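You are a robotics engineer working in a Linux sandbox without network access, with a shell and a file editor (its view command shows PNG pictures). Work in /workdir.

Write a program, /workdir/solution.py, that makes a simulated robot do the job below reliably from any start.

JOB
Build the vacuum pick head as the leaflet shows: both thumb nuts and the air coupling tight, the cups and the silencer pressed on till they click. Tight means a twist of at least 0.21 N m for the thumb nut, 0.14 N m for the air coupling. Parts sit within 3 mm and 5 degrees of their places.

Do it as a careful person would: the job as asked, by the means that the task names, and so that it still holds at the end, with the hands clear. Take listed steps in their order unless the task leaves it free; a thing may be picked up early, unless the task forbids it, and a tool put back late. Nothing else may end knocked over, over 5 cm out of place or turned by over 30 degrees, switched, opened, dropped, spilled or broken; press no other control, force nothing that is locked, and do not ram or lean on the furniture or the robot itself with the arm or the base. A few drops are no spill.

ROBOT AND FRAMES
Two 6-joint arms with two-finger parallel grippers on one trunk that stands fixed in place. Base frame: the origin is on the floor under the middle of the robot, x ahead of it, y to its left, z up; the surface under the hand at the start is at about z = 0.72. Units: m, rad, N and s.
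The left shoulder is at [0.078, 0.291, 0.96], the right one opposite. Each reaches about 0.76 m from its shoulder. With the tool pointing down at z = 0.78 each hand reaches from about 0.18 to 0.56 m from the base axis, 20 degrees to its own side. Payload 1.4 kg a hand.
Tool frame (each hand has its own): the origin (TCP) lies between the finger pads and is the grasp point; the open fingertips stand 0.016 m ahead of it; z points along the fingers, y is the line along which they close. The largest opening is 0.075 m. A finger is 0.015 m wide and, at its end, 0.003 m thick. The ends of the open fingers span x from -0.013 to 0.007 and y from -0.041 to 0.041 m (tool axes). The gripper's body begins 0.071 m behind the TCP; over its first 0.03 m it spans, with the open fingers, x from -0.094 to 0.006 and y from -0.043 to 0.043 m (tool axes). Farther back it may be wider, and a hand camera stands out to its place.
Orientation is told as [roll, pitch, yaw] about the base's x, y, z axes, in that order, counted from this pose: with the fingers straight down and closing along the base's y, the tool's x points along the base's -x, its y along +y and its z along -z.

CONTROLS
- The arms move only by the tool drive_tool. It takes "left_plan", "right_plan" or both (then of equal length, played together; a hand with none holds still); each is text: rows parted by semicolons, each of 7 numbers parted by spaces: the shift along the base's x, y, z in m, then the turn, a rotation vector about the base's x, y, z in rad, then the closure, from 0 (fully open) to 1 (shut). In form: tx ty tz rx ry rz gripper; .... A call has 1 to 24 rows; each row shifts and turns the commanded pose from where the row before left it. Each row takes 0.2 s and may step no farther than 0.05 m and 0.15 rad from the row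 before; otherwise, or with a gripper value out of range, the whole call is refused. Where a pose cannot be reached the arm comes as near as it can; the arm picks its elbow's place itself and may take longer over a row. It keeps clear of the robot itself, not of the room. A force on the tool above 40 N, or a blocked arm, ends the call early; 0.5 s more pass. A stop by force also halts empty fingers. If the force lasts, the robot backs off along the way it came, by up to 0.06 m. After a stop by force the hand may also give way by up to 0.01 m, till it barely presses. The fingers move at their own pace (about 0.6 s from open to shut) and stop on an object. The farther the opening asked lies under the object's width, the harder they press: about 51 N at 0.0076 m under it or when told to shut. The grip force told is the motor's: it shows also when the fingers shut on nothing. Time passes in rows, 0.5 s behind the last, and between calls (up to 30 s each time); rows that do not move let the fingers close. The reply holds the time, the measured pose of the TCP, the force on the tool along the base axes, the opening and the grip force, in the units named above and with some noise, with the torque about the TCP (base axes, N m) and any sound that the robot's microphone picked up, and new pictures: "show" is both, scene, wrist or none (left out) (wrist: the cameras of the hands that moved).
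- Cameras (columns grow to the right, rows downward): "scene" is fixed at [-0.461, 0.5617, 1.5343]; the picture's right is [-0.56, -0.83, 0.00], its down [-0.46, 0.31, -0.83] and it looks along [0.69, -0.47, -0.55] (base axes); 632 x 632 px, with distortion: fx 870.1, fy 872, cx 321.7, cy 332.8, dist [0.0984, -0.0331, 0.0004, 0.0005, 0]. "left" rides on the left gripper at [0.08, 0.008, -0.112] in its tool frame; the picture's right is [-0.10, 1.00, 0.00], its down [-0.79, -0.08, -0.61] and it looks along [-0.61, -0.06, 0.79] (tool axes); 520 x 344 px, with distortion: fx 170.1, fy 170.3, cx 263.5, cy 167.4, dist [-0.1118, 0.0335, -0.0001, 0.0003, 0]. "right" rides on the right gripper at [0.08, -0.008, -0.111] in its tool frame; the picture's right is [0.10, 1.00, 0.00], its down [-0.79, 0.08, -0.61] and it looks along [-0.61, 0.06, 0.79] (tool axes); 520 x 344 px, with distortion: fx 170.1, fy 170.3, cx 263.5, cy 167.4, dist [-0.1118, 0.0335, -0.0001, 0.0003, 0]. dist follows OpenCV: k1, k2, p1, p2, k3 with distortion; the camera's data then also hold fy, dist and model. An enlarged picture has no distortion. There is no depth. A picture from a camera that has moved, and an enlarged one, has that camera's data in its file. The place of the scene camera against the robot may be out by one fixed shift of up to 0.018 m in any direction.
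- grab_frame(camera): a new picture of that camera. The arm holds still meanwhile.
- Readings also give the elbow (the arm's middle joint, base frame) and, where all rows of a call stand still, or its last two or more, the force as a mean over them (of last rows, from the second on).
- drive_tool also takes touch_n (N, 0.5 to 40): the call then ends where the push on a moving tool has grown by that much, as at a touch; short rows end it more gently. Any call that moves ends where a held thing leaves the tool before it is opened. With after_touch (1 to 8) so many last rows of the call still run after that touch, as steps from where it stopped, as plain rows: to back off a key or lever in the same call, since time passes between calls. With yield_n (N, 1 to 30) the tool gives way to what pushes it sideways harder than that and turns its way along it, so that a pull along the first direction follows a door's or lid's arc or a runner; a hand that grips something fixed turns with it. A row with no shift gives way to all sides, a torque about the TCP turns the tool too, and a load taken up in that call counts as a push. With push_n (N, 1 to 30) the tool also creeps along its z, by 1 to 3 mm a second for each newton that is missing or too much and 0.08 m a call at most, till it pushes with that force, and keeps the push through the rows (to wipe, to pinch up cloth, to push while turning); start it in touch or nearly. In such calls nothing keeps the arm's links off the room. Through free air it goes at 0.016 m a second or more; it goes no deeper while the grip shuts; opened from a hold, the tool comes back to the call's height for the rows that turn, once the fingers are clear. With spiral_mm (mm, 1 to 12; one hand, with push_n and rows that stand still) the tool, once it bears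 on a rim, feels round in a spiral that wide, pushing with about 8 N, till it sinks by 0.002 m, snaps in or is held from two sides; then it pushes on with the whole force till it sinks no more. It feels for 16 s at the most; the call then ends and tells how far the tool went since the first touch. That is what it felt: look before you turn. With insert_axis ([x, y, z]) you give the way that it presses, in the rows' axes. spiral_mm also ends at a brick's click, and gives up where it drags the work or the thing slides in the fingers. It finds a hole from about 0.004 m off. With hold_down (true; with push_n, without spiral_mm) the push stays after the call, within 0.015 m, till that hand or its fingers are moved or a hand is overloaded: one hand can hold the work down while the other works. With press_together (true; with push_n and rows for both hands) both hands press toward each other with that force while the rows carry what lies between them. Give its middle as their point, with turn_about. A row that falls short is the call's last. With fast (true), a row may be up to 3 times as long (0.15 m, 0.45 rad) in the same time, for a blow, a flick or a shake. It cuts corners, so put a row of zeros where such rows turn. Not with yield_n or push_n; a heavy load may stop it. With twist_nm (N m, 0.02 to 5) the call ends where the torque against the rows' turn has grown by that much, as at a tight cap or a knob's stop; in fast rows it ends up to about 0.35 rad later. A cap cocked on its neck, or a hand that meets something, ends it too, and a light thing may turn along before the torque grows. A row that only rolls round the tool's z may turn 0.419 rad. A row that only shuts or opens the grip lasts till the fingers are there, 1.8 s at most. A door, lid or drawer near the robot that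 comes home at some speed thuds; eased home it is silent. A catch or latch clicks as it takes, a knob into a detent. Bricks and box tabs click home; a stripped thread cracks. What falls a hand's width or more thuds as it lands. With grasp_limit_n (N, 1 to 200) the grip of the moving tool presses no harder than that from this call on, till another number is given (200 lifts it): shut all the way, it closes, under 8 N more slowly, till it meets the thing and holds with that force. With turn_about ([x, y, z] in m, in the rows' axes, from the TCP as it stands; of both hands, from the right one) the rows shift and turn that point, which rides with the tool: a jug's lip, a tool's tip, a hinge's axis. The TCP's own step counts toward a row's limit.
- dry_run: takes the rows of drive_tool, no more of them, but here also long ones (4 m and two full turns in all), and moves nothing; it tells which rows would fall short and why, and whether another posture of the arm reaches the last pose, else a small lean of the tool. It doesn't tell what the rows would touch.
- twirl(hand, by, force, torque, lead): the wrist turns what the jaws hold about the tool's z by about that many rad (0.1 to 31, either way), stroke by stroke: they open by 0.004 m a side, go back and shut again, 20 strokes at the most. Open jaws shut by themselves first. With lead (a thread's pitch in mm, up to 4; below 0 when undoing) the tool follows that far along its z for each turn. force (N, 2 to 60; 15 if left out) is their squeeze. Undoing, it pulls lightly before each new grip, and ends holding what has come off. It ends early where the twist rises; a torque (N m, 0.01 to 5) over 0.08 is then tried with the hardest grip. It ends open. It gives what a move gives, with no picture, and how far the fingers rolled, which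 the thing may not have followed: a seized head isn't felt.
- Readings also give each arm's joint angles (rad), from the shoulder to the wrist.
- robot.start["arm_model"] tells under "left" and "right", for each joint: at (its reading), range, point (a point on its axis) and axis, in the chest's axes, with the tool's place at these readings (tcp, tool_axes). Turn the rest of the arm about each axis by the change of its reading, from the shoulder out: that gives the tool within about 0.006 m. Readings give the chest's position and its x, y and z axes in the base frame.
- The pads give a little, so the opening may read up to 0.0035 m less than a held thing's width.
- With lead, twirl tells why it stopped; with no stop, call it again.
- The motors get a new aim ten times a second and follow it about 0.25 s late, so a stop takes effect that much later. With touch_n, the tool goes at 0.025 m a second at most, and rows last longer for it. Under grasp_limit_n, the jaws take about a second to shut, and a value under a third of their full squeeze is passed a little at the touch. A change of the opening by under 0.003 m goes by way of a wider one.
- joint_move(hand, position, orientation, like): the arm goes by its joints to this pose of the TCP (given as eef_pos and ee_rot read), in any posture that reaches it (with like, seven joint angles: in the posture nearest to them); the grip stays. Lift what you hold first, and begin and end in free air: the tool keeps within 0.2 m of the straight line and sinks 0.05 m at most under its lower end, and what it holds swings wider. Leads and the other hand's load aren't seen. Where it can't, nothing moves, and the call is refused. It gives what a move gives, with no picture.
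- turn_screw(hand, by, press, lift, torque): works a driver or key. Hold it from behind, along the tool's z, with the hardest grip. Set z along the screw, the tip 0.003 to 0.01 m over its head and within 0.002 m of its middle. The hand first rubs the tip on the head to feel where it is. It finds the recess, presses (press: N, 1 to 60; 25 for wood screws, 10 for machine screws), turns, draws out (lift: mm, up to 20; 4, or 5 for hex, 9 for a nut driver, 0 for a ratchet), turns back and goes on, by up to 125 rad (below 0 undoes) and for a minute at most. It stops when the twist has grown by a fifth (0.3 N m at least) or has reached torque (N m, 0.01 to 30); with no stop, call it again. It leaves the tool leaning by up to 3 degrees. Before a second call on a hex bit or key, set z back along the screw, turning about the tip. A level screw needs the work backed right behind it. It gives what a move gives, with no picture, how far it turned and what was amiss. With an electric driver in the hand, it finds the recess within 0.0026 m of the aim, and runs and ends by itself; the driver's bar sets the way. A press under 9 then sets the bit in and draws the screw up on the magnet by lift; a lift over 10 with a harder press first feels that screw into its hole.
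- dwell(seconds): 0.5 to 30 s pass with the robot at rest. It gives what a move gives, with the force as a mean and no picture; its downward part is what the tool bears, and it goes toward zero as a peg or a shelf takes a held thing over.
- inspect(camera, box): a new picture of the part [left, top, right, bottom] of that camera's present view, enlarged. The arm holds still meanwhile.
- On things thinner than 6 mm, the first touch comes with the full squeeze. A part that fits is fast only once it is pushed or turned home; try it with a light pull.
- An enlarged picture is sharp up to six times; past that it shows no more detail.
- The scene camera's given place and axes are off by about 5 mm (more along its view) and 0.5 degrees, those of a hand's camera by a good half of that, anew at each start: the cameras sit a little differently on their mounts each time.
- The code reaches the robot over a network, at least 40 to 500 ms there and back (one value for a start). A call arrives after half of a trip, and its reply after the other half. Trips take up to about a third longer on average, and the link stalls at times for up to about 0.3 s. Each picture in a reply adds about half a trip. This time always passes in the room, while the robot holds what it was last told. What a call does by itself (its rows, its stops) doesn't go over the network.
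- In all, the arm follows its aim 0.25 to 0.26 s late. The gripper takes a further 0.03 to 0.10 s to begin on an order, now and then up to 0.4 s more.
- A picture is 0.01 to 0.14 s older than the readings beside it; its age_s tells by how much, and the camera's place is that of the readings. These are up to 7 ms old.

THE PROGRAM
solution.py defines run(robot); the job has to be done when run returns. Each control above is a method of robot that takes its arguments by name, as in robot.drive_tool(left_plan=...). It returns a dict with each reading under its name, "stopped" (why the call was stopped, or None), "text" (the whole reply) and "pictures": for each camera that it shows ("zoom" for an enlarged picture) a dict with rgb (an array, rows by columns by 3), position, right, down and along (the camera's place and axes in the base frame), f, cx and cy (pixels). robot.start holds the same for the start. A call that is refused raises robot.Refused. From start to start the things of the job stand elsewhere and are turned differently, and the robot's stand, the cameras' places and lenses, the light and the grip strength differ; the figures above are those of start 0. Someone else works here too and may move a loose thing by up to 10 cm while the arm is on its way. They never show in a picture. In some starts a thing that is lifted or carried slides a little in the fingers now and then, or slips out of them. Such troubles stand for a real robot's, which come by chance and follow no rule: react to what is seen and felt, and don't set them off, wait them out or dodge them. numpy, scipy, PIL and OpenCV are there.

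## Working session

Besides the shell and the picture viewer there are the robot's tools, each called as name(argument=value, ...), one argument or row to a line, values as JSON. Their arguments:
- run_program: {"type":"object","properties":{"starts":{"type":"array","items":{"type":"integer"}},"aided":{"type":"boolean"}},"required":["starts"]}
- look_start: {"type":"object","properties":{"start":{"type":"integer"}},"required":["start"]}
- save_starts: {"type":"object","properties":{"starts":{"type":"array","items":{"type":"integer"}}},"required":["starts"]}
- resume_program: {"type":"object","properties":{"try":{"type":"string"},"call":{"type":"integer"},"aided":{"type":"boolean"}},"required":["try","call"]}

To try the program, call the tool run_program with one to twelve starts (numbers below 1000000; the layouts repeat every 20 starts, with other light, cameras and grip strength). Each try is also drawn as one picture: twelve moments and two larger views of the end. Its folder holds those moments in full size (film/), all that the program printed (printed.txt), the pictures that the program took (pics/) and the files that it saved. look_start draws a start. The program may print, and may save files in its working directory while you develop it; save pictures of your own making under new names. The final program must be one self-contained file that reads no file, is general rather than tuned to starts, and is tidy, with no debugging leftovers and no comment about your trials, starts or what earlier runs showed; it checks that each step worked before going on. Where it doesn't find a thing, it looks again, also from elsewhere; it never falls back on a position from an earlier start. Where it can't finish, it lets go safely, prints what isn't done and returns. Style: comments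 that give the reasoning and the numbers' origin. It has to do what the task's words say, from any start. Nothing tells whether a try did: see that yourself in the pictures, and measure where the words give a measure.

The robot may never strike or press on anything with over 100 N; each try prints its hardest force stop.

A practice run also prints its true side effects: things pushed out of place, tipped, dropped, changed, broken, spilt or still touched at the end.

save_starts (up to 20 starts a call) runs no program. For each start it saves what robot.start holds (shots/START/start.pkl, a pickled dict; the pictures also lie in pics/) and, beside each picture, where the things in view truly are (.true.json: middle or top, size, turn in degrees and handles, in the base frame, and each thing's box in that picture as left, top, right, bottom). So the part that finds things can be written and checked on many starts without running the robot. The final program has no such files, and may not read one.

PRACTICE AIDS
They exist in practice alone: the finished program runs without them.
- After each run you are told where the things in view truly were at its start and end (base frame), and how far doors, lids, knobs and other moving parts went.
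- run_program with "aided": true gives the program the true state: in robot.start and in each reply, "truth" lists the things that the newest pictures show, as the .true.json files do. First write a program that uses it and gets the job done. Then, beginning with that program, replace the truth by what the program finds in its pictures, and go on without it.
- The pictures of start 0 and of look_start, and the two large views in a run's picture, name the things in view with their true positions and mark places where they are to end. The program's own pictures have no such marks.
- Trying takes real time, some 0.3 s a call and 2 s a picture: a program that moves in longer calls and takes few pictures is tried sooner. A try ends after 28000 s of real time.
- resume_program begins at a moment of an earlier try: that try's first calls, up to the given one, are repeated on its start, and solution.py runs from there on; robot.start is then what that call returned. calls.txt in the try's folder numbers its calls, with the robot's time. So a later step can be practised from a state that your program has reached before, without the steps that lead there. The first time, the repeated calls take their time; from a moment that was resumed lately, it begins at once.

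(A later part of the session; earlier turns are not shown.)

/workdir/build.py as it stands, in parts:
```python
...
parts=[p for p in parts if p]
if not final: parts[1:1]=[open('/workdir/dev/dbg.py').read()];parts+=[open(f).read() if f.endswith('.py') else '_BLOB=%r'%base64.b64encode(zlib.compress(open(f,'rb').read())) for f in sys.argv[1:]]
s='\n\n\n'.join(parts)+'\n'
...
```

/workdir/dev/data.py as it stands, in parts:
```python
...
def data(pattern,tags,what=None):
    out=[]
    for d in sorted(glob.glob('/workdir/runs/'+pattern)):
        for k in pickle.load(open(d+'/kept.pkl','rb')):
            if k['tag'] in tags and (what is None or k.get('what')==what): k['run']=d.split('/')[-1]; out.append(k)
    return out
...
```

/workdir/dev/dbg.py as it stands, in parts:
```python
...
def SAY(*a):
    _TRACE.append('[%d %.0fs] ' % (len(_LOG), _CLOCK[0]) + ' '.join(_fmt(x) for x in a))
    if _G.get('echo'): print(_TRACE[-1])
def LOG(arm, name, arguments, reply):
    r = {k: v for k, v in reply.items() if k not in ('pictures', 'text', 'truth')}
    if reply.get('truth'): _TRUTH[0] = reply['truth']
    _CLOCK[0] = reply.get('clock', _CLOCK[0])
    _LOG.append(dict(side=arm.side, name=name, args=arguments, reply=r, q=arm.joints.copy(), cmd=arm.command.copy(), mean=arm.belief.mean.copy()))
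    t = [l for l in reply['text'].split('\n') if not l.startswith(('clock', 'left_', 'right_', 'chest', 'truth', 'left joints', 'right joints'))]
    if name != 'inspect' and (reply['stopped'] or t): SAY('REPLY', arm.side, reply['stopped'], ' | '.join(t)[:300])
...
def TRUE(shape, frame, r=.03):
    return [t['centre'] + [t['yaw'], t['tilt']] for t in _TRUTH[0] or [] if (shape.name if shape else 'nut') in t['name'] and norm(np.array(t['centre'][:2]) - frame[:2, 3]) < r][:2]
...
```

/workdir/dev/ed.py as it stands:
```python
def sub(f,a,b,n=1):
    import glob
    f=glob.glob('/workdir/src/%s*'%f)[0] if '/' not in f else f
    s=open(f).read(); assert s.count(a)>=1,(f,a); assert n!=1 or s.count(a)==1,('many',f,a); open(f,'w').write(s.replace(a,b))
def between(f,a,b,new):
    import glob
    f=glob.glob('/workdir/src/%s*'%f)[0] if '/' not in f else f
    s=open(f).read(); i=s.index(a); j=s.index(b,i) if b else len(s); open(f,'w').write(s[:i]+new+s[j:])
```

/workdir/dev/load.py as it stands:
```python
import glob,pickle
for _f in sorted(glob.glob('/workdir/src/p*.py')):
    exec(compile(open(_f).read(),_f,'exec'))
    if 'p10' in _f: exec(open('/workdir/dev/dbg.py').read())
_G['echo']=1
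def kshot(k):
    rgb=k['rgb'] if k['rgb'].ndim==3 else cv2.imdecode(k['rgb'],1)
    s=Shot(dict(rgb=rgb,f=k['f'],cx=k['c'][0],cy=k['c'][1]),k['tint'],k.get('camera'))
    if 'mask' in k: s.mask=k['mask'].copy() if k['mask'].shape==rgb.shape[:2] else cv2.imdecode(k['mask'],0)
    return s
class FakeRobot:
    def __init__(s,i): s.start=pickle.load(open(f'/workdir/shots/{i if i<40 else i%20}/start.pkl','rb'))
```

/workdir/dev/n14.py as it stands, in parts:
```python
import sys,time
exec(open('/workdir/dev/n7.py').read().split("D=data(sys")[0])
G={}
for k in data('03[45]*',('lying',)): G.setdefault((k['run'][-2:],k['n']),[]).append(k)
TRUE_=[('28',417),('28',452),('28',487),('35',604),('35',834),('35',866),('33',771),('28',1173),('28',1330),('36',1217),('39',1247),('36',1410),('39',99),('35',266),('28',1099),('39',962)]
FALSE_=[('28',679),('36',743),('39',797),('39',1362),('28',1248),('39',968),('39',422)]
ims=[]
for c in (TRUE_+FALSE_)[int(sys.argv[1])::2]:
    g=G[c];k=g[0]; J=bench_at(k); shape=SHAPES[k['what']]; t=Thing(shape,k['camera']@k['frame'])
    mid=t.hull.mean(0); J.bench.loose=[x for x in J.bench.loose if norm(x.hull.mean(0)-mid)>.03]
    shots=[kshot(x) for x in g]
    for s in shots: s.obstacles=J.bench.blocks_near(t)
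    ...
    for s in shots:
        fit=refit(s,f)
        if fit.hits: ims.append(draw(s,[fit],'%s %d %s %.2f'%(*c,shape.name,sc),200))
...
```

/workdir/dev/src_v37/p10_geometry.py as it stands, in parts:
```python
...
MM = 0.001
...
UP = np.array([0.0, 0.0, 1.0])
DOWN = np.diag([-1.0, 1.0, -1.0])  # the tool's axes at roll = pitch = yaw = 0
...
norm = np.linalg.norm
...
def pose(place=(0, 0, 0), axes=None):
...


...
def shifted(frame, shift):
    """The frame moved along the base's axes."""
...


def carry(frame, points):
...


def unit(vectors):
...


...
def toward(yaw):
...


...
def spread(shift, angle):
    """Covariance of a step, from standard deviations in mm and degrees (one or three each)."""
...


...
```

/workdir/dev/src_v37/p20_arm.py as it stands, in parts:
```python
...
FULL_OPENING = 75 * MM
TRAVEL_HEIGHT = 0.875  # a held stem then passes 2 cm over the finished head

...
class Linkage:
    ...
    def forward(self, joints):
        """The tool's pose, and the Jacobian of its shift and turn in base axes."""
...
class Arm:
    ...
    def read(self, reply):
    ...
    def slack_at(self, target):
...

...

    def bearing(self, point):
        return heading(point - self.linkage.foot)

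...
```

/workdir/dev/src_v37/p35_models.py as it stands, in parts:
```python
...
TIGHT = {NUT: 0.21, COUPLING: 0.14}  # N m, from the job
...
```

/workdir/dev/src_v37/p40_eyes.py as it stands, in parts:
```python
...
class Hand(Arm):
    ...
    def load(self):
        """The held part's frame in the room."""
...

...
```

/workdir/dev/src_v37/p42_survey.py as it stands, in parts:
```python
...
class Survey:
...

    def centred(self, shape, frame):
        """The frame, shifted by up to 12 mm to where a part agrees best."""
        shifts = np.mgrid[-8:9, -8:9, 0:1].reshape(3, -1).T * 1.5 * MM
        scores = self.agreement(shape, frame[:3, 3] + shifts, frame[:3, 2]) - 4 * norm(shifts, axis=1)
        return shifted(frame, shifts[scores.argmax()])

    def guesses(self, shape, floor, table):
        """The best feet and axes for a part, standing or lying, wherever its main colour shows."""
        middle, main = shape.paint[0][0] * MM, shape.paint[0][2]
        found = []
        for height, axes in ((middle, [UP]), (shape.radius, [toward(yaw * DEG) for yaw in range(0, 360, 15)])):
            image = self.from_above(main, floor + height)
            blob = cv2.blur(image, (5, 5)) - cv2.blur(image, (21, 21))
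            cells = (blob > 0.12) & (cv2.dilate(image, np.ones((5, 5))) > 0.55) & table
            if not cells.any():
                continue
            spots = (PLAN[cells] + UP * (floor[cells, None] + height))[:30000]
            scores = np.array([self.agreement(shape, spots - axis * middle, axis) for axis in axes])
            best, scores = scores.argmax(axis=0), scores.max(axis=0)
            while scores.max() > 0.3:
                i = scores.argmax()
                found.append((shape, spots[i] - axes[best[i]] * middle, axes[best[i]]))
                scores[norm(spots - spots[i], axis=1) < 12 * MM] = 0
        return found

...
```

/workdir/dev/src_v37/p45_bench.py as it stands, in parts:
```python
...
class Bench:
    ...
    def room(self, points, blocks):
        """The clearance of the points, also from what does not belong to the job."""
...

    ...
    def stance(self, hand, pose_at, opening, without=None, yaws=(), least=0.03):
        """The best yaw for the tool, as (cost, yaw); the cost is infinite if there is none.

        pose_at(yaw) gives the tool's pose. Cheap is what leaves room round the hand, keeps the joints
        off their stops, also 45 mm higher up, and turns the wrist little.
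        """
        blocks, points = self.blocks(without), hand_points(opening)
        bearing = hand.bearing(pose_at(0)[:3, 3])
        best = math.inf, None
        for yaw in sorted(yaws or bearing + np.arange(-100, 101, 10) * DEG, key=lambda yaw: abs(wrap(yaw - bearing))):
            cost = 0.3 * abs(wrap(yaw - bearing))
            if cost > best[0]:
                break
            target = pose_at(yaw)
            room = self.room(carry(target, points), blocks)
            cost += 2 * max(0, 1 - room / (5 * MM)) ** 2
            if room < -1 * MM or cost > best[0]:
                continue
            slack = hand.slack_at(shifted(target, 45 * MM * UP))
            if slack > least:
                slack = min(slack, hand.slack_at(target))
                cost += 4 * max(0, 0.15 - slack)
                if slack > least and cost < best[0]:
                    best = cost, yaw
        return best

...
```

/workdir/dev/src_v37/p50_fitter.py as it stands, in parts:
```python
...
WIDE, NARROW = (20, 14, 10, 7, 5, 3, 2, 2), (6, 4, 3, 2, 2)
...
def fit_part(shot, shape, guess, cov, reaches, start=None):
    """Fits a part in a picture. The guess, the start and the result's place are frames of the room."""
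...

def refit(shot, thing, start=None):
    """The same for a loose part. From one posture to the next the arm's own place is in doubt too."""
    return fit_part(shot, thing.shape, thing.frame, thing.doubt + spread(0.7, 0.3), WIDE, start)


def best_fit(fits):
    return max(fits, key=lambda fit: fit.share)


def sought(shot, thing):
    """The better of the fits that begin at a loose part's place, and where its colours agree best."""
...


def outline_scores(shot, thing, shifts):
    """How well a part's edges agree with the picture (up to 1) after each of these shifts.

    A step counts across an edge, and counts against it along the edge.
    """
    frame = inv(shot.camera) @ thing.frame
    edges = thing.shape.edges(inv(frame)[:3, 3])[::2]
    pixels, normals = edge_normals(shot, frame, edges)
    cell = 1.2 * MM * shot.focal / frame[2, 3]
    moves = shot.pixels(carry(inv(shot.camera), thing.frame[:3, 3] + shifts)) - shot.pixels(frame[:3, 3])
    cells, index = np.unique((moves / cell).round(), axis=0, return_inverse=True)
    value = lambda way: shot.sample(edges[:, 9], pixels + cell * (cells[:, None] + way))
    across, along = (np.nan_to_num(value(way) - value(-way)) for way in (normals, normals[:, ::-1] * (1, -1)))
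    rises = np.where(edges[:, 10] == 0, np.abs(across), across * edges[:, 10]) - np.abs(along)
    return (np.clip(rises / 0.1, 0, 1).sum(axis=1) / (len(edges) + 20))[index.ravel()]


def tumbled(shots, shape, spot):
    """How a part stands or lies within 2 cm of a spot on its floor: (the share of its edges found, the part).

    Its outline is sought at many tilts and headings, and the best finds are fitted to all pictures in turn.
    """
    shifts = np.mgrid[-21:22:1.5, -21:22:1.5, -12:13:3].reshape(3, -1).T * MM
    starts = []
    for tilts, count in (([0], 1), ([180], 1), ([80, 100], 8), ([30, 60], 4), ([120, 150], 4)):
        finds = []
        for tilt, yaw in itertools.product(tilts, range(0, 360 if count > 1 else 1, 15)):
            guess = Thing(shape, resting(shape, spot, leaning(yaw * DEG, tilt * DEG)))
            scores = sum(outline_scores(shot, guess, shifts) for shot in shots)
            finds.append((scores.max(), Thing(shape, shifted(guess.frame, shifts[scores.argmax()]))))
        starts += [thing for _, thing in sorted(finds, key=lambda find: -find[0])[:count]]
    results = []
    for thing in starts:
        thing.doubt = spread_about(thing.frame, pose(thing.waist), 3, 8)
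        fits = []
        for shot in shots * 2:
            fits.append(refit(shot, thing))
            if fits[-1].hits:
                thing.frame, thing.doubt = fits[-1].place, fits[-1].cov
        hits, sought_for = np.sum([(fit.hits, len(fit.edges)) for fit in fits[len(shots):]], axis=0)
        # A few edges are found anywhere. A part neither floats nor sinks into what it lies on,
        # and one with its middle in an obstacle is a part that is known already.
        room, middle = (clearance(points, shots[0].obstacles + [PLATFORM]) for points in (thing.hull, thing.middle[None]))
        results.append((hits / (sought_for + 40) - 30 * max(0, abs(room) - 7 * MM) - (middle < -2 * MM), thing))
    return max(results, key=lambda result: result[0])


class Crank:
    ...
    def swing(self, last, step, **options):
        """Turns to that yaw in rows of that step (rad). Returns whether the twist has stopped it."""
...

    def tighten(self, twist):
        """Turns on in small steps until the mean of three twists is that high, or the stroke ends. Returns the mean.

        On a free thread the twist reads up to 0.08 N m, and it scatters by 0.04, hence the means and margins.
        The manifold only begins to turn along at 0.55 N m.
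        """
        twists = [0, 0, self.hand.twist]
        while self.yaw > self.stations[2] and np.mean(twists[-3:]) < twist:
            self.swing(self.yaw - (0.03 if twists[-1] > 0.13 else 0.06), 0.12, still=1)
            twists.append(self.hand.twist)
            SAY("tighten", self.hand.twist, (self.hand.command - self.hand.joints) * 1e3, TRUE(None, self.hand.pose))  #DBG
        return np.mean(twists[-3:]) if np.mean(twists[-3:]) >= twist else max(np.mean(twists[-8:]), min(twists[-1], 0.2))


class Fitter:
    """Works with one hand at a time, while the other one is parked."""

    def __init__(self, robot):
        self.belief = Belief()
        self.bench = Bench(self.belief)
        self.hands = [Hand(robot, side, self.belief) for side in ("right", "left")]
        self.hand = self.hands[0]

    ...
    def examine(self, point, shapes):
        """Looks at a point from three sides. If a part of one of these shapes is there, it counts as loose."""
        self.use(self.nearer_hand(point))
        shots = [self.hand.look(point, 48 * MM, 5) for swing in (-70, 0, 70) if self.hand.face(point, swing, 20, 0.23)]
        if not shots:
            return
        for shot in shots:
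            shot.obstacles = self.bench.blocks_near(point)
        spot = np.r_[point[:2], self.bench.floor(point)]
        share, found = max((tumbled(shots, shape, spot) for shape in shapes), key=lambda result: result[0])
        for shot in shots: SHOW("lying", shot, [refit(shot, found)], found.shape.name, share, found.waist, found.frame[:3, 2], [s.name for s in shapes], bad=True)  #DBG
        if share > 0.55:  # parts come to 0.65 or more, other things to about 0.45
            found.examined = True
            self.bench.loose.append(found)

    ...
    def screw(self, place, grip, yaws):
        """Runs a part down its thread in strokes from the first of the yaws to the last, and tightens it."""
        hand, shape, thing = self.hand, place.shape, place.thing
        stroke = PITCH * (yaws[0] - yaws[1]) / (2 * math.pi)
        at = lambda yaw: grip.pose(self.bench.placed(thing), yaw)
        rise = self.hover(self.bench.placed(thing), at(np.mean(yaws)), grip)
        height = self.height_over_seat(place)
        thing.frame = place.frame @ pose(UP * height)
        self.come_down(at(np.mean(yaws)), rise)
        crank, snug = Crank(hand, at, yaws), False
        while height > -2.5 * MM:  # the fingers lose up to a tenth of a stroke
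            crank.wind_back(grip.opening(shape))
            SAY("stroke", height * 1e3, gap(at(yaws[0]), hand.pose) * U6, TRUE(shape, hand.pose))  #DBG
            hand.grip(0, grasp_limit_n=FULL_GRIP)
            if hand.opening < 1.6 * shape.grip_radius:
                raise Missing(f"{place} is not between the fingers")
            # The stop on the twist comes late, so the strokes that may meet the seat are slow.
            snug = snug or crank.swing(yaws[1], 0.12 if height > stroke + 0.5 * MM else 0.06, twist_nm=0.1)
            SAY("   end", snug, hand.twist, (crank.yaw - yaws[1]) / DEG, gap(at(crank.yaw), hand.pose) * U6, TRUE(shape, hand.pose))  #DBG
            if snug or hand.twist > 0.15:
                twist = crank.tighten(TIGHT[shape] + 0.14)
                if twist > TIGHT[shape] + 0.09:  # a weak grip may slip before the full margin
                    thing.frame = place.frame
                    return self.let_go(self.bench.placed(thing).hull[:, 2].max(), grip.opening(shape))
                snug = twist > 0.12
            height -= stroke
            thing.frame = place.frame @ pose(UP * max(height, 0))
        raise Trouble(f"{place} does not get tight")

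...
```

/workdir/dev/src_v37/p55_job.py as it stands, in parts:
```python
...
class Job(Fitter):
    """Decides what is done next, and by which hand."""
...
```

```bash
cd /workdir && cat > /tmp/e.py <<'EOF'
exec(open('/workdir/dev/ed.py').read())
between('p42','    def centred(','    def guesses(','')
between('p50','def refit(','def outline_scores','''def best_fit(fits):
    return max(fits, key=lambda fit: fit.share)


''')
sub('p50','''def tumbled(''','''def sought(shot, thing, span=12):
    """The better of the fits that begin at a loose part's place, and where its outline agrees best within the span (mm)."""
    shifts = np.mgrid[-span:span + 1:1.2, -span:span + 1:1.2, 0:1].reshape(3, -1).T * MM
    shift = shifts[(outline_scores(shot, thing, shifts) - 4 * norm(shifts, axis=1)).argmax()]
    cov = thing.doubt + spread(0.7, 0.3)  # from one posture to the next the arm's own place is in doubt too
    return best_fit([fit_part(shot, thing.shape, thing.frame, cov, WIDE, shifted(thing.frame, way)) for way in (0, shift)])


def tumbled(''')
sub('p50','fits.append(refit(shot, thing))','fits.append(sought(shot, thing, 6))')
sub('p50','[refit(shot, found)]','[sought(shot, found, 6)]')
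sub('p50','''        return max(results''','''        return max(results''',0) if 0 else None
# the wrist
sub('p20','''    def bearing(self, point):''','''    def wrist(self, target):
        """The middle of the wrist and of the motor that stands out from it, with the tool at this pose."""
        middle = carry(target, WRIST)
        outward = unit(np.cross(target[:3, 2], np.cross(toward(self.bearing(middle)), UP)))
        return middle + np.array([[0], [35], [70]]) * MM * outward

    def bearing(self, point):''')
sub('p20','''TRAVEL_HEIGHT =''','''WRIST, WRIST_RADIUS = np.array([-44, 0, -166]) * MM, 45 * MM  # its middle in the tool's frame, and the room it takes
TRAVEL_HEIGHT =''')
sub('p45','''            room = self.room(carry(target, points), blocks)
''','''            room = min(self.room(carry(target, points), blocks), self.room(hand.wrist(target), blocks) - WRIST_RADIUS)
''')
EOF
python3 /tmp/e.py; sed -i 's/refit(s,f)/sought(s,f,6)/' dev/n14.py dev/n7.py; sed -i "s/data('03\[45\]\*'/data('03[457]*'/; s/^TRUE_=\[/TRUE_=[('26',371),('26',617),/; s/^FALSE_=\[/FALSE_=[('26',427),('26',436),/" dev/n14.py; export OMP_NUM_THREADS=1; python3 dev/n14.py 0 > /tmp/o0 & python3 dev/n14.py 1 > /tmp/o1; wait; cat /tmp/o0 /tmp/o1 | sort -k3,3; python3 - <<'EOF'
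exec(open('/workdir/dev/data.py').read())
L=pickle.load(open('runs/037_start26/log.pkl','rb'))
J=Job(FakeRobot(26)); h=J.hands[1]; np.set_printoptions(precision=3)
print(h.wrist(h.linkage.forward(L[298]['q'])[0])); print(h.wrist(pose((.4,.3,.8),DOWN)))
EOF
```

```text
[[0.453 0.202 0.856]
 [0.428 0.209 0.879]
 [0.402 0.215 0.903]]
[[0.444 0.3   0.966]
 [0.409 0.3   0.966]
 [0.374 0.3   0.966]]Traceback (most recent call last):
  File "/workdir/dev/n14.py", line 12, in <module>
    for s in shots: s.obstacles=J.bench.blocks_near(t)
                                ~~~~~~~~~~~~~~~~~~~^^^
  File "/workdir/src/p45_bench.py", line 137, in blocks_near
    return [one for one, outside in zip(blocks, beside(point[None], blocks)[0]) if outside < 0.1]
                                                       ~~~~~^^^^^^
TypeError: 'Thing' object is not subscriptable
Traceback (most recent call last):
  File "/workdir/dev/n14.py", line 12, in <module>
    for s in shots: s.obstacles=J.bench.blocks_near(t)
                                ~~~~~~~~~~~~~~~~~~~^^^
  File "/workdir/src/p45_bench.py", line 137, in blocks_near
    return [one for one, outside in zip(blocks, beside(point[None], blocks)[0]) if outside < 0.1]
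                                                       ~~~~~^^^^^^
TypeError: 'Thing' object is not subscriptable
```

```bash
cd /workdir && sed -i 's/np.cross(target\[:3, 2\], np.cross(toward(self.bearing(middle)), UP))/np.cross(target[:3, 2], np.cross(UP, toward(self.bearing(middle))))/' src/p20_arm.py; sed -i 's/blocks_near(t)/blocks_near(t.middle)/' dev/n14.py dev/n7.py; export OMP_NUM_THREADS=1; python3 dev/n14.py 0 > /tmp/o0 & python3 dev/n14.py 1 > /tmp/o1; wait; cat /tmp/o0 /tmp/o1 | sort -k3,3; for s in 24 35; do grep -n -B8 -A12 TROUBLE runs/037_start$s/trace.txt | cut -c1-200; echo; done
```

```text
('26', 427) False coupling 3 0.39 tilt 22 26s
('26', 436) False coupling 3 0.39 tilt 102 28s
('28', 1248) False coupling 2 0.38 tilt 161 18s
('28', 679) False nut 2 0.55 tilt 63 20s
('36', 743) False nut 2 0.59 tilt 112 19s
('39', 1362) False nut 2 0.43 tilt 81 21s
('39', 422) False silencer 2 0.42 tilt 177 19s
('39', 797) False nut 2 0.39 tilt 58 21s
('39', 968) False silencer 2 0.43 tilt 52 19s
('26', 371) True coupling 3 0.71 tilt 89 24s
('26', 617) True coupling 3 0.66 tilt 90 23s
('28', 1099) True cup 2 0.45 tilt 143 25s
('28', 1173) True coupling 2 0.68 tilt 87 15s
('28', 1330) True coupling 2 0.67 tilt 72 17s
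('28', 417) True nut 2 0.68 tilt 90 18s
('28', 452) True nut 2 0.60 tilt 91 18s
('28', 487) True nut 2 0.65 tilt 88 18s
('33', 771) True coupling 2 0.66 tilt 91 15s
('35', 266) True stem 2 0.71 tilt 98 21s
('35', 604) True nut 2 0.66 tilt 89 19s
('35', 834) True nut 2 0.70 tilt 91 19s
('35', 866) True nut 2 0.42 tilt 148 19s
('36', 1217) True coupling 2 0.68 tilt 92 15s
('36', 1410) True silencer 2 0.78 tilt 12 19s
('39', 1247) True coupling 2 0.72 tilt 91 15s
('39', 962) True cup 2 0.83 tilt 83 27s
('39', 99) True silencer 2 0.74 tilt 102 16s
92-[275 380s] man 209/0.93 0.00 [-0.215 -0.084  0.457 -0.122 -0.271 -0.058] 
93-[275 380s] seat 59/0.78 stem [-0.148 -0.088 -0.772  0.052 -0.314  0.   ] 
94-[275 380s] DONE the stem at -80 mm along the manifold -0.77 [[0.474, -0.081, -68.0]]
95-[275 380s] plan the keeper at +0 mm along the manifold right 1.40 [ 0.328 -0.058  0.74 ] [0. 0. 1.] 88.00 lean 0.00 14.00 4.00 roll 0.00
96-[279 391s] part 276/0.96 keeper [-0.5  2.3  2.2  0.2 -0.  -0.4] 
97-[282 394s] grip [ 0.468  0.359 -0.26 ]
98-[287 400s] load 193/0.96 keeper [ 0.9 -0.4 -0.5 -1.  -0.1  0.2] 
99-[288 402s] REPLY right stopped in row 7 (right hand): the held thing left the tool; the commanded pose is now the measured one stopped in row 7 (right hand): the held thing left the tool; the comma
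100:[288 402s] TROUBLE the keeper has slipped out of the right hand
101-[294 409s] man 759/0.98 0.03 [-0.75  -0.807  0.146  0.015  0.106  0.177] 
102-[297 414s] man 848/0.97 0.00 [-0.536 -0.646 -0.524 -0.304  0.18  -0.001] 
103-[297 414s] seat 0/0.00 keeper [ 0.  0.  0. -0. -0.  0.] PIC
104-[334 469s] keeper [0.77, 0.73]
105-[334 469s] stock stem:0 keeper:1 nut:2 cup:6 coupling:1 silencer:1 least 0.56 lying []
106-[334 469s] plan the keeper at +0 mm along the manifold right 3.36 [ 0.356 -0.064  0.724] [0. 0. 1.] 106.00 lean 16.00 14.00 4.00 roll 0.00
107-[338 484s] part 351/0.98 keeper [-2.7  4.7 10.8  3.7  1.  -0.1] 
108-[343 490s] grip [ 1.3 -0.3  0.5]
109-[348 495s] load 244/0.99 keeper [ 0.027 -0.371  0.172 -0.44  -0.201 -0.339] 
110-[351 499s] load 251/0.99 keeper [-0.025 -0.035  0.01  -0.201 -0.077 -0.031] 
111-[352 499s] man 149/1.00 0.00 [ 0.4  1.5 -0.   0.1 -0.  -0. ] 
112-[356 505s] in 0 (0.0 0.0 0.0|0.0) (0.3 -0.5 3.4|-0.0) (-0.0 -0.5 -6.5|-0.0)

107-[313 390s] part 83/0.80 nut [-2.   2.   0.2 -0.4  0.1  0. ] 
108-[313 390s]    upended 0.31
109-[316 393s] grip [0.1 1.2 0.1]
110-[321 398s] load 78/0.89 nut [-0.145  0.125  0.105  0.825  0.225  0.   ] 
111-[324 403s] load 86/0.98 nut [-0.031  0.009  0.013  0.029 -0.016 -0.   ] 
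112-[325 403s] man 257/0.91 0.00 [ 0.035 -0.675 -0.09  -0.064  0.037 -0.239] 
113-[331 409s] in 0 (0.0 0.0 0.0|0.0) (-0.3 0.7 1.6|0.1) (0.3 1.1 -0.1|0.1) (-1.9 -0.3 -4.0|0.0)
114-[334 412s] strokes left 8.00 [ 70. -70.]
115:[335 419s] TROUBLE the left hand cannot reach [0.52 0.07 0.82]
116-[341 426s] man 757/0.98 0.03 [ 0.523 -0.022  0.658  0.024 -0.385  0.007] 
117-[344 430s] man 364/0.87 0.00 [-0.887 -0.455 -0.666 -0.05   0.198  0.146] 
118-[344 430s] seat 99/0.95 nut [ 0.  -0.1  7.6  0.6 -0.1  0. ] 
119-[344 430s] strokes left 8.00 [ 70. -70.]
120-[347 434s] man 315/0.85 0.00 [ 0.4  0.4 -1.1 -0.1  0.1 -0.3] 
121-[347 434s] seat 90/0.87 nut [-0.  -0.2  7.7  0.3 -0.  -0. ] 
122-[355 448s] stroke 7.73 [ 0.288 -0.391  0.227 -0.064 -0.131 -0.145] [[0.521, 0.062, 0.781, -52.0, 0]]
123-[357 457s]    end False 0.06 0.00 [ 0.8 -1.8  1.  -0.4 -0.   0.1] [[0.522, 0.062, 0.78, 168.0, 0]]
124-[360 464s] stroke 7.24 [-0.647  0.76  -0.329  0.032  0.307  0.108] [[0.522, 0.062, 0.78, 168.0, 0]]
125-[362 473s]    end False 0.05 0.00 [ 0.655 -0.214 -0.018 -0.494  0.007  0.244] [[0.521, 0.062, 0.78, 28.0, 0]]
126-[364 479s] stroke 6.76 [ 0.5 -0.4  1.  -0.1 -0.1 -0.2] [[0.521, 0.062, 0.78, 28.0, 0]]
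127-[366 488s]    end False 0.06 0.00 [ 1.1 -0.7  3.2 -0.5 -0.2  0.3] [[0.522, 0.062, 0.779, -112.0, 0]]
```

```bash
cd /workdir && grep -n "def wrist" -A5 src/p20_arm.py && grep -n "def stroke_for" -A28 src/p55_job.py
```

```text
187:    def wrist(self, target):
188-        """The middle of the wrist and of the motor that stands out from it, with the tool at this pose."""
189-        middle = carry(target, WRIST)
190-        outward = unit(np.cross(target[:3, 2], np.cross(UP, toward(self.bearing(middle)))))
191-        return middle + np.array([[0], [35], [70]]) * MM * outward
192-
188:    def stroke_for(self, place):
189-        """The hand, the grip and the two yaws of the longest stroke that turns a part at its place."""
190-        seat, blocks = self.seat(place), self.bench.blocks(place.thing)
191-        points = hand_points(2 * place.shape.grip_radius + SWING_MARGIN)
192-        strokes = []
193-        for hand in self.hands:
194-            swings = np.arange(100, -101, -10)
195-            yaws = hand.bearing(seat.waist) + swings * DEG
196-            for lean in LEANS:
197-                grip = Grip(lean, SWING_MARGIN)
198-                targets = [grip.pose(seat, yaw) for yaw in yaws]
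199-                room = [self.bench.room(carry(target, points), blocks) if hand.slack_at(target) > 0.06 else 0
200-                        for target in targets]
201-                for first in range(len(yaws)):
202-                    for last in range(first + 3, min(first + 15, len(yaws))):
203-                        least = min(room[first:last + 1])
204-                        if least > 0.5 * MM:
205-                            # Long, centred on the arm's direction, upright, and 3 mm clear of all else.
206-                            worth = (swings[first] - swings[last] - 0.1 * abs(swings[first] + swings[last])
207-                                     - 2 * lean / DEG - 15 * max(0, 3 - least / MM))
208-                            strokes.append((worth, hand, grip, yaws[[first, last]]))
209-        if not strokes:
210-            raise Trouble(f"no hand can turn {place}")
211-        return max(strokes, key=lambda stroke: stroke[0])[1:]
212-
213-    # ---- working
214-
215-    def work(self):
216-        self.prepare()
```

```bash
cd /workdir && cat > /tmp/e.py <<'EOF'
exec(open('/workdir/dev/ed.py').read())
sub('p55','''                        for target in targets]
''','''                        for target in targets]
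                # The hand comes down in the middle of the stroke.
                entries = [hand.slack_at(shifted(target, 40 * MM * UP)) > 0 for target in targets]
''')
sub('p55','if least > 0.5 * MM:','if least > 0.5 * MM and entries[(first + last) // 2]:')
between('p50','    def tighten(self','class Fitter','''    def tighten(self, enough):
        """Turns on in small steps until the twist is 0.05 N m more than enough, or the stroke ends. Returns the twist.

        On a free thread the twist reads up to 0.08 N m, and it scatters by 0.04, hence the means and margins.
        The manifold only begins to turn along at 0.55 N m.
        """
        twists = [0, 0, self.hand.twist]
        while np.mean(twists[-3:]) < enough + 0.05:
            if self.yaw <= self.stations[2]:
                # A weak grip slips at a steady twist. One high reading alone only tells that the seat is met.
                return max(np.mean(twists[-8:]), min(twists[-1], 0.2))
            self.swing(self.yaw - (0.03 if twists[-1] > 0.13 else 0.06), 0.12, still=1)
            twists.append(self.hand.twist)
            SAY("tighten", self.hand.twist, (self.hand.command - self.hand.joints) * 1e3, TRUE(None, self.hand.pose))  #DBG
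        return np.mean(twists[-3:])


''')
sub('p50','''                twist = crank.tighten(TIGHT[shape] + 0.14)
                if twist > TIGHT[shape] + 0.09:  # a weak grip may slip before the full margin
''','''                enough = TIGHT[shape] + 0.09  # with a margin for the joint's own friction
                twist = crank.tighten(enough)
                if twist > enough:
''')
EOF
python3 /tmp/e.py; grep -h "strokes " runs/037*/trace.txt | cut -d' ' -f3- | sort | uniq -c | sort -rn | head -20; for d in runs/037*; do python3 - "$d" <<'EOF'
import sys,re
L=open(sys.argv[1]+'/trace.txt').read().split('\n'); out=[];t=[]
for l in L:
    if ' tighten ' in l: t.append(float(l.split()[3]))
    if 'DONE' in l and ('nut' in l or 'coupling' in l): out.append('%s %s h=%s'%(l.split()[4],t[-3:],l.split('manifold ')[1].split()[0])); t=[]
print(sys.argv[1][-2:],' | '.join(out))
EOF
done
```

```text
      8 strokes right 16.00 [ 70. -70.]
      7 strokes right 0.00 [ 70. -70.]
      6 strokes left 0.00 [ 70. -70.]
      5 strokes left 8.00 [ 70. -70.]
      3 strokes right 8.00 [ 70. -70.]
      1 strokes right 16.00 [ 60. -60.]
      1 strokes left 16.00 [ 70. -70.]
20 nut [0.3, 0.38, 0.54] h=0.28 | nut [0.33, 0.34, 0.4] h=0.30 | coupling [0.21, 0.23, 0.5] h=0.06
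24 nut [0.44, 0.34, 0.37] h=0.87 | nut [0.34, 0.41, 0.35] h=0.21 | coupling [0.26, 0.23, 0.56] h=-0.22
25 nut [0.3, 0.41, 0.39] h=0.26 | nut [0.35, 0.4, 0.41] h=0.36 | coupling [0.27, 0.28, 0.44] h=-0.12
26 nut [0.36, 0.38, 0.42] h=0.28 | nut [0.32, 0.39, 0.42] h=0.69 | coupling [0.25, 0.27, 0.55] h=-0.44
28 nut [0.37, 0.37, 0.53] h=0.18 | nut [0.31, 0.38, 0.42] h=0.38 | coupling [0.25, 0.22, 0.47] h=0.38
33 nut [0.35, 0.36, 0.39] h=0.37 | nut [0.36, 0.38, 0.44] h=0.17 | coupling [0.24, 0.31, 0.48] h=-0.75
35 nut [0.36, 0.38, 0.43] h=0.14 | nut [0.3, 0.44, 0.33] h=0.28 | coupling [0.21, 0.22, 0.23] h=0.00
36 nut [0.31, 0.38, 0.38] h=0.28 | nut [0.33, 0.4, 0.34] h=0.07 | coupling [0.2, 0.23, 0.49] h=-0.12
37 nut [0.31, 0.42, 0.35] h=0.39 | nut [0.26, 0.37, 0.46] h=0.63 | coupling [0.32, 0.26, 0.26] h=-0.57
39 nut [0.36, 0.37, 0.35] h=0.38 | nut [0.32, 0.37, 0.41] h=0.27 | coupling [0.26, 0.3, 0.52] h=-0.09
```

```bash
cd /workdir && for s in 35 37 20 36; do echo == $s; grep -n "" runs/037_start$s/trace.txt | awk '/plan the coupling/{f=1} /DONE the coupling/{print; f=0} f' | grep "tighten\|end \|stroke \|DONE" | tail -22 | awk '{print $1,$2,$3,$4,$5,$6,$7}' | tr '\n' ';' | sed 's/[0-9]*:\[[0-9]* [0-9]*s\] //g; s/ \[[^;]*;/;/g'; echo; done
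```

```text
== 35
end False 0.08 0.00;stroke 1.83;end False 0.11 0.00;stroke 1.35;end False 0.09 0.00;stroke 0.86;end True -0.09 25.20;tighten 0.15;tighten 0.20;tighten 0.21;tighten 0.22;tighten 0.22;tighten 0.22;tighten 0.26;tighten 0.26;tighten 0.25;tighten 0.27;tighten 0.24;tighten 0.21;tighten 0.22;tighten 0.23;DONE the coupling at -32;
== 37
stroke 1.75;end False 0.06 0.00;stroke 1.26;end False 0.08 0.00;stroke 0.77;end False 0.11 0.00;stroke 0.29;end False 0.08 0.00;stroke -0.20;end True -0.12 115.45;tighten 0.09;tighten 0.16;tighten 0.18;tighten 0.17;tighten 0.25;tighten 0.21;tighten 0.21;tighten 0.24;tighten 0.32;tighten 0.26;tighten 0.26;DONE the coupling at -32;
== 20
end False 0.14 0.00;stroke 1.99;end False 0.08 0.00;stroke 1.51;end False -0.04 0.00;stroke 1.02;end False 0.07 0.00;stroke 0.54;end True -0.10 117.86;tighten 0.14;tighten 0.15;tighten 0.17;tighten 0.18;tighten 0.21;tighten 0.27;tighten 0.27;tighten 0.24;tighten 0.17;tighten 0.21;tighten 0.23;tighten 0.50;DONE the coupling at -32;
== 36
stroke 2.36;end False 0.11 0.00;stroke 1.88;end False 0.09 0.00;stroke 1.39;end False 0.09 0.00;stroke 0.90;end False 0.05 0.00;stroke 0.42;end True -0.07 116.21;tighten 0.13;tighten 0.16;tighten 0.22;tighten 0.22;tighten 0.25;tighten 0.22;tighten 0.21;tighten 0.26;tighten 0.20;tighten 0.23;tighten 0.49;DONE the coupling at -32;
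```

```bash
cd /workdir && grep -l crack runs/*/trace.txt; python3 - <<'EOF'
import glob,re
for d in sorted(glob.glob('runs/037*')):
    t=[];last=None
    for l in open(d+'/trace.txt'):
        if ' tighten ' in l:
            m=re.findall(r'\[\[(.*?)\]',l); y=float(m[0].split(',')[3]) if m else None
            t.append((float(l.split()[3]),y))
        if '   end ' in l and t: t.append(None)
        if 'DONE' in l and ('nut' in l or 'coupling' in l):
            if 'nut' in l:
                y0=[x for x in t if x][-1][1]
                print(d[-2:],'nut',' '.join('|' if x is None else '%d@%d'%(x[0]*100,(x[1]-y0+180)%360-180) for x in t))
            else: print(d[-2:],'cpl',' '.join('|' if x is None else '%d'%(x[0]*100) for x in t))
            t=[]
EOF
```

```text
20 nut 20@6 30@5 34@4 30@2 38@1 54@0
20 nut 15@35 11@33 13@30 13@27 15@23 17@22 18@20 26@18 20@17 16@15 20@14 19@12 18@10 25@9 27@7 27@6 34@4 33@3 34@2 40@0
20 cpl 14 15 17 18 21 27 27 24 17 21 23 50
24 nut 16@12 20@11 10@11 18@10 25@9 20@7 12@6 24@4 44@3 34@2 37@0
24 nut 14@31 16@30 14@28 11@26 14@23 17@21 18@19 16@18 20@16 21@14 20@13 23@11 33@10 21@8 37@6 24@5 34@3 41@2 35@0
24 cpl 14 16 18 22 24 27 27 28 26 23 56
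25 nut 16@11 17@10 17@9 16@7 22@5 24@4 30@2 41@1 39@0
25 nut 10@39 15@36 11@35 11@31 12@28 10@24 21@21 15@19 20@18 16@16 21@14 18@13 26@12 18@10 28@8 34@7 27@5 27@4 35@2 40@1 41@0
25 cpl 24 19 21 26 25 22 27 27 28 44
26 nut 19@8 28@7 31@5 28@4 36@2 38@1 42@0
26 nut 14@38 14@36 11@35 9@31 20@28 14@26 19@24 16@23 17@21 11@19 20@16 19@15 23@13 23@11 24@10 26@8 25@7 28@5 28@4 32@2 39@1 42@0
26 cpl 24 16 23 21 22 24 28 26 25 27 55
28 nut 37@7 28@5 31@4 37@3 37@1 53@0
28 nut 12@33 14@30 17@29 18@27 13@25 21@22 21@20 16@18 15@17 18@15 18@14 21@12 20@10 24@9 28@8 30@6 32@4 31@3 38@2 42@0
28 cpl 13 17 23 22 24 22 22 24 25 22 47
33 nut 19@8 25@7 28@5 30@4 35@2 36@1 39@0
33 nut 10@38 12@35 12@32 15@28 19@27 21@25 19@24 11@22 13@19 17@16 22@14 22@13 24@11 20@10 22@8 26@7 30@5 31@4 36@3 38@1 44@0
33 cpl 5 5 4 10 5 4 6 -1 6 8 3 4 9 3 1 0 9 4 7 9 6 5 7 0 2 8 2 9 6 7 7 6 2 3 11 | | | | | | | | 20 23 | 19 24 31 48
35 nut 13@12 26@9 19@8 28@6 26@5 36@3 38@2 43@0
35 nut 8@33 15@30 18@28 13@26 13@23 18@20 20@18 19@16 16@15 18@13 18@12 20@10 20@9 27@7 27@5 24@4 30@3 44@1 33@0
35 cpl 15 20 21 22 22 22 26 26 25 27 24 21 22 23
36 nut 13@14 14@11 17@9 21@8 23@6 24@5 28@4 31@2 38@1 38@0
36 nut 10@40 14@37 12@35 13@32 23@28 17@27 15@25 18@23 13@22 19@18 18@17 21@15 18@14 21@12 21@11 23@9 26@8 25@6 25@5 33@3 40@2 34@0
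36 cpl 13 16 22 22 25 22 21 26 20 23 49
37 nut 21@9 21@8 19@7 27@5 28@5 18@5 11@5 23@5 28@4 28@4 31@3 42@2 35@0
37 nut 16@35 18@33 12@32 15@28 24@27 18@25 17@23 27@22 17@20 18@18 19@17 18@15 20@13 36@12 21@10 24@9 27@7 28@6 34@4 26@3 37@1 46@0
37 cpl 9 16 18 17 25 21 21 24 32 26 26
39 nut 17@14 14@12 32@11 19@9 21@7 28@6 28@5 36@3 37@1 35@0
39 nut 9@41 12@38 20@34 15@33 15@31 19@29 16@28 13@26 16@22 18@21 13@19 17@16 18@14 24@13 25@11 24@9 23@8 28@6 28@5 32@3 37@2 41@0
39 cpl 16 12 21 21 23 24 23 20 26 30 52
```

```bash
cd /workdir && cat > /tmp/e.py <<'EOF'
exec(open('/workdir/dev/ed.py').read())
between('p50','    def tighten(self','class Fitter','''    def tighten(self, least):
        """Turns on in ever smaller steps. Returns whether the part got surely that tight before the stroke ended.

        The joint's own friction adds about 0.08 N m to the twist that is read, which also scatters by 0.04.
        So the fewer readings are taken together, the wider the margin. The manifold turns along at 0.55 N m.
        """
        twists = [0] * 40 + [self.hand.twist]
        while self.yaw > self.stations[2]:
            self.swing(self.yaw - np.interp(twists[-1], (0.12, 0.14, 0.24), (0.06, 0.03, 0.02)), 0.12, still=1)
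            twists.append(self.hand.twist)
            SAY("tighten", self.hand.twist, (self.hand.command - self.hand.joints) * 1e3, TRUE(None, self.hand.pose))  #DBG
            if any(np.mean(twists[-count:]) > least + margin for count, margin in ((1, 0.25), (3, 0.16), (40, 0.09))):
                return True
        return False


''')
between('p50','                enough = TIGHT','                    thing.frame = place.frame\n','''                if crank.tighten(TIGHT[shape]):
''')
sub('p50','snug = twist > 0.12','snug = hand.twist > 0.12')
sub('dev/dbg.py' if 0 else '/workdir/dev/dbg.py',"'left joints', 'right joints'))]","'left joints', 'right joints', 'stops so far'))]")
EOF
python3 /tmp/e.py; grep -n "def screw" -A32 src/p50_fitter.py | tail -18; python3 build.py dev/e24.py; cp -r src dev/src_v38
```

```text
451-                raise Missing(f"{place} is not between the fingers")
452-            # The stop on the twist comes late, so the strokes that may meet the seat are slow.
453-            snug = snug or crank.swing(yaws[1], 0.12 if height > stroke + 0.5 * MM else 0.06, twist_nm=0.1)
454-            SAY("   end", snug, hand.twist, (crank.yaw - yaws[1]) / DEG, gap(at(crank.yaw), hand.pose) * U6, TRUE(shape, hand.pose))  #DBG
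455-            if snug or hand.twist > 0.15:
456-                if crank.tighten(TIGHT[shape]):
457-                    thing.frame = place.frame
458-                    return self.let_go(self.bench.placed(thing).hull[:, 2].max(), grip.opening(shape))
459-                snug = hand.twist > 0.12
460-            height -= stroke
461-            thing.frame = place.frame @ pose(UP * max(height, 0))
462-        raise Trouble(f"{place} does not get tight")
463-
464-    def pull(self, stud, grip, yaw, way):
465-        """Drags the manifold by one of its studs."""
466-        hand = self.hand
467-        rise = self.hover(self.bench.placed(stud), grip.pose(self.bench.placed(stud), yaw), grip)
468-        self.follow_manifold(self.manifold_shot(5 * MM))
2366 lines
```

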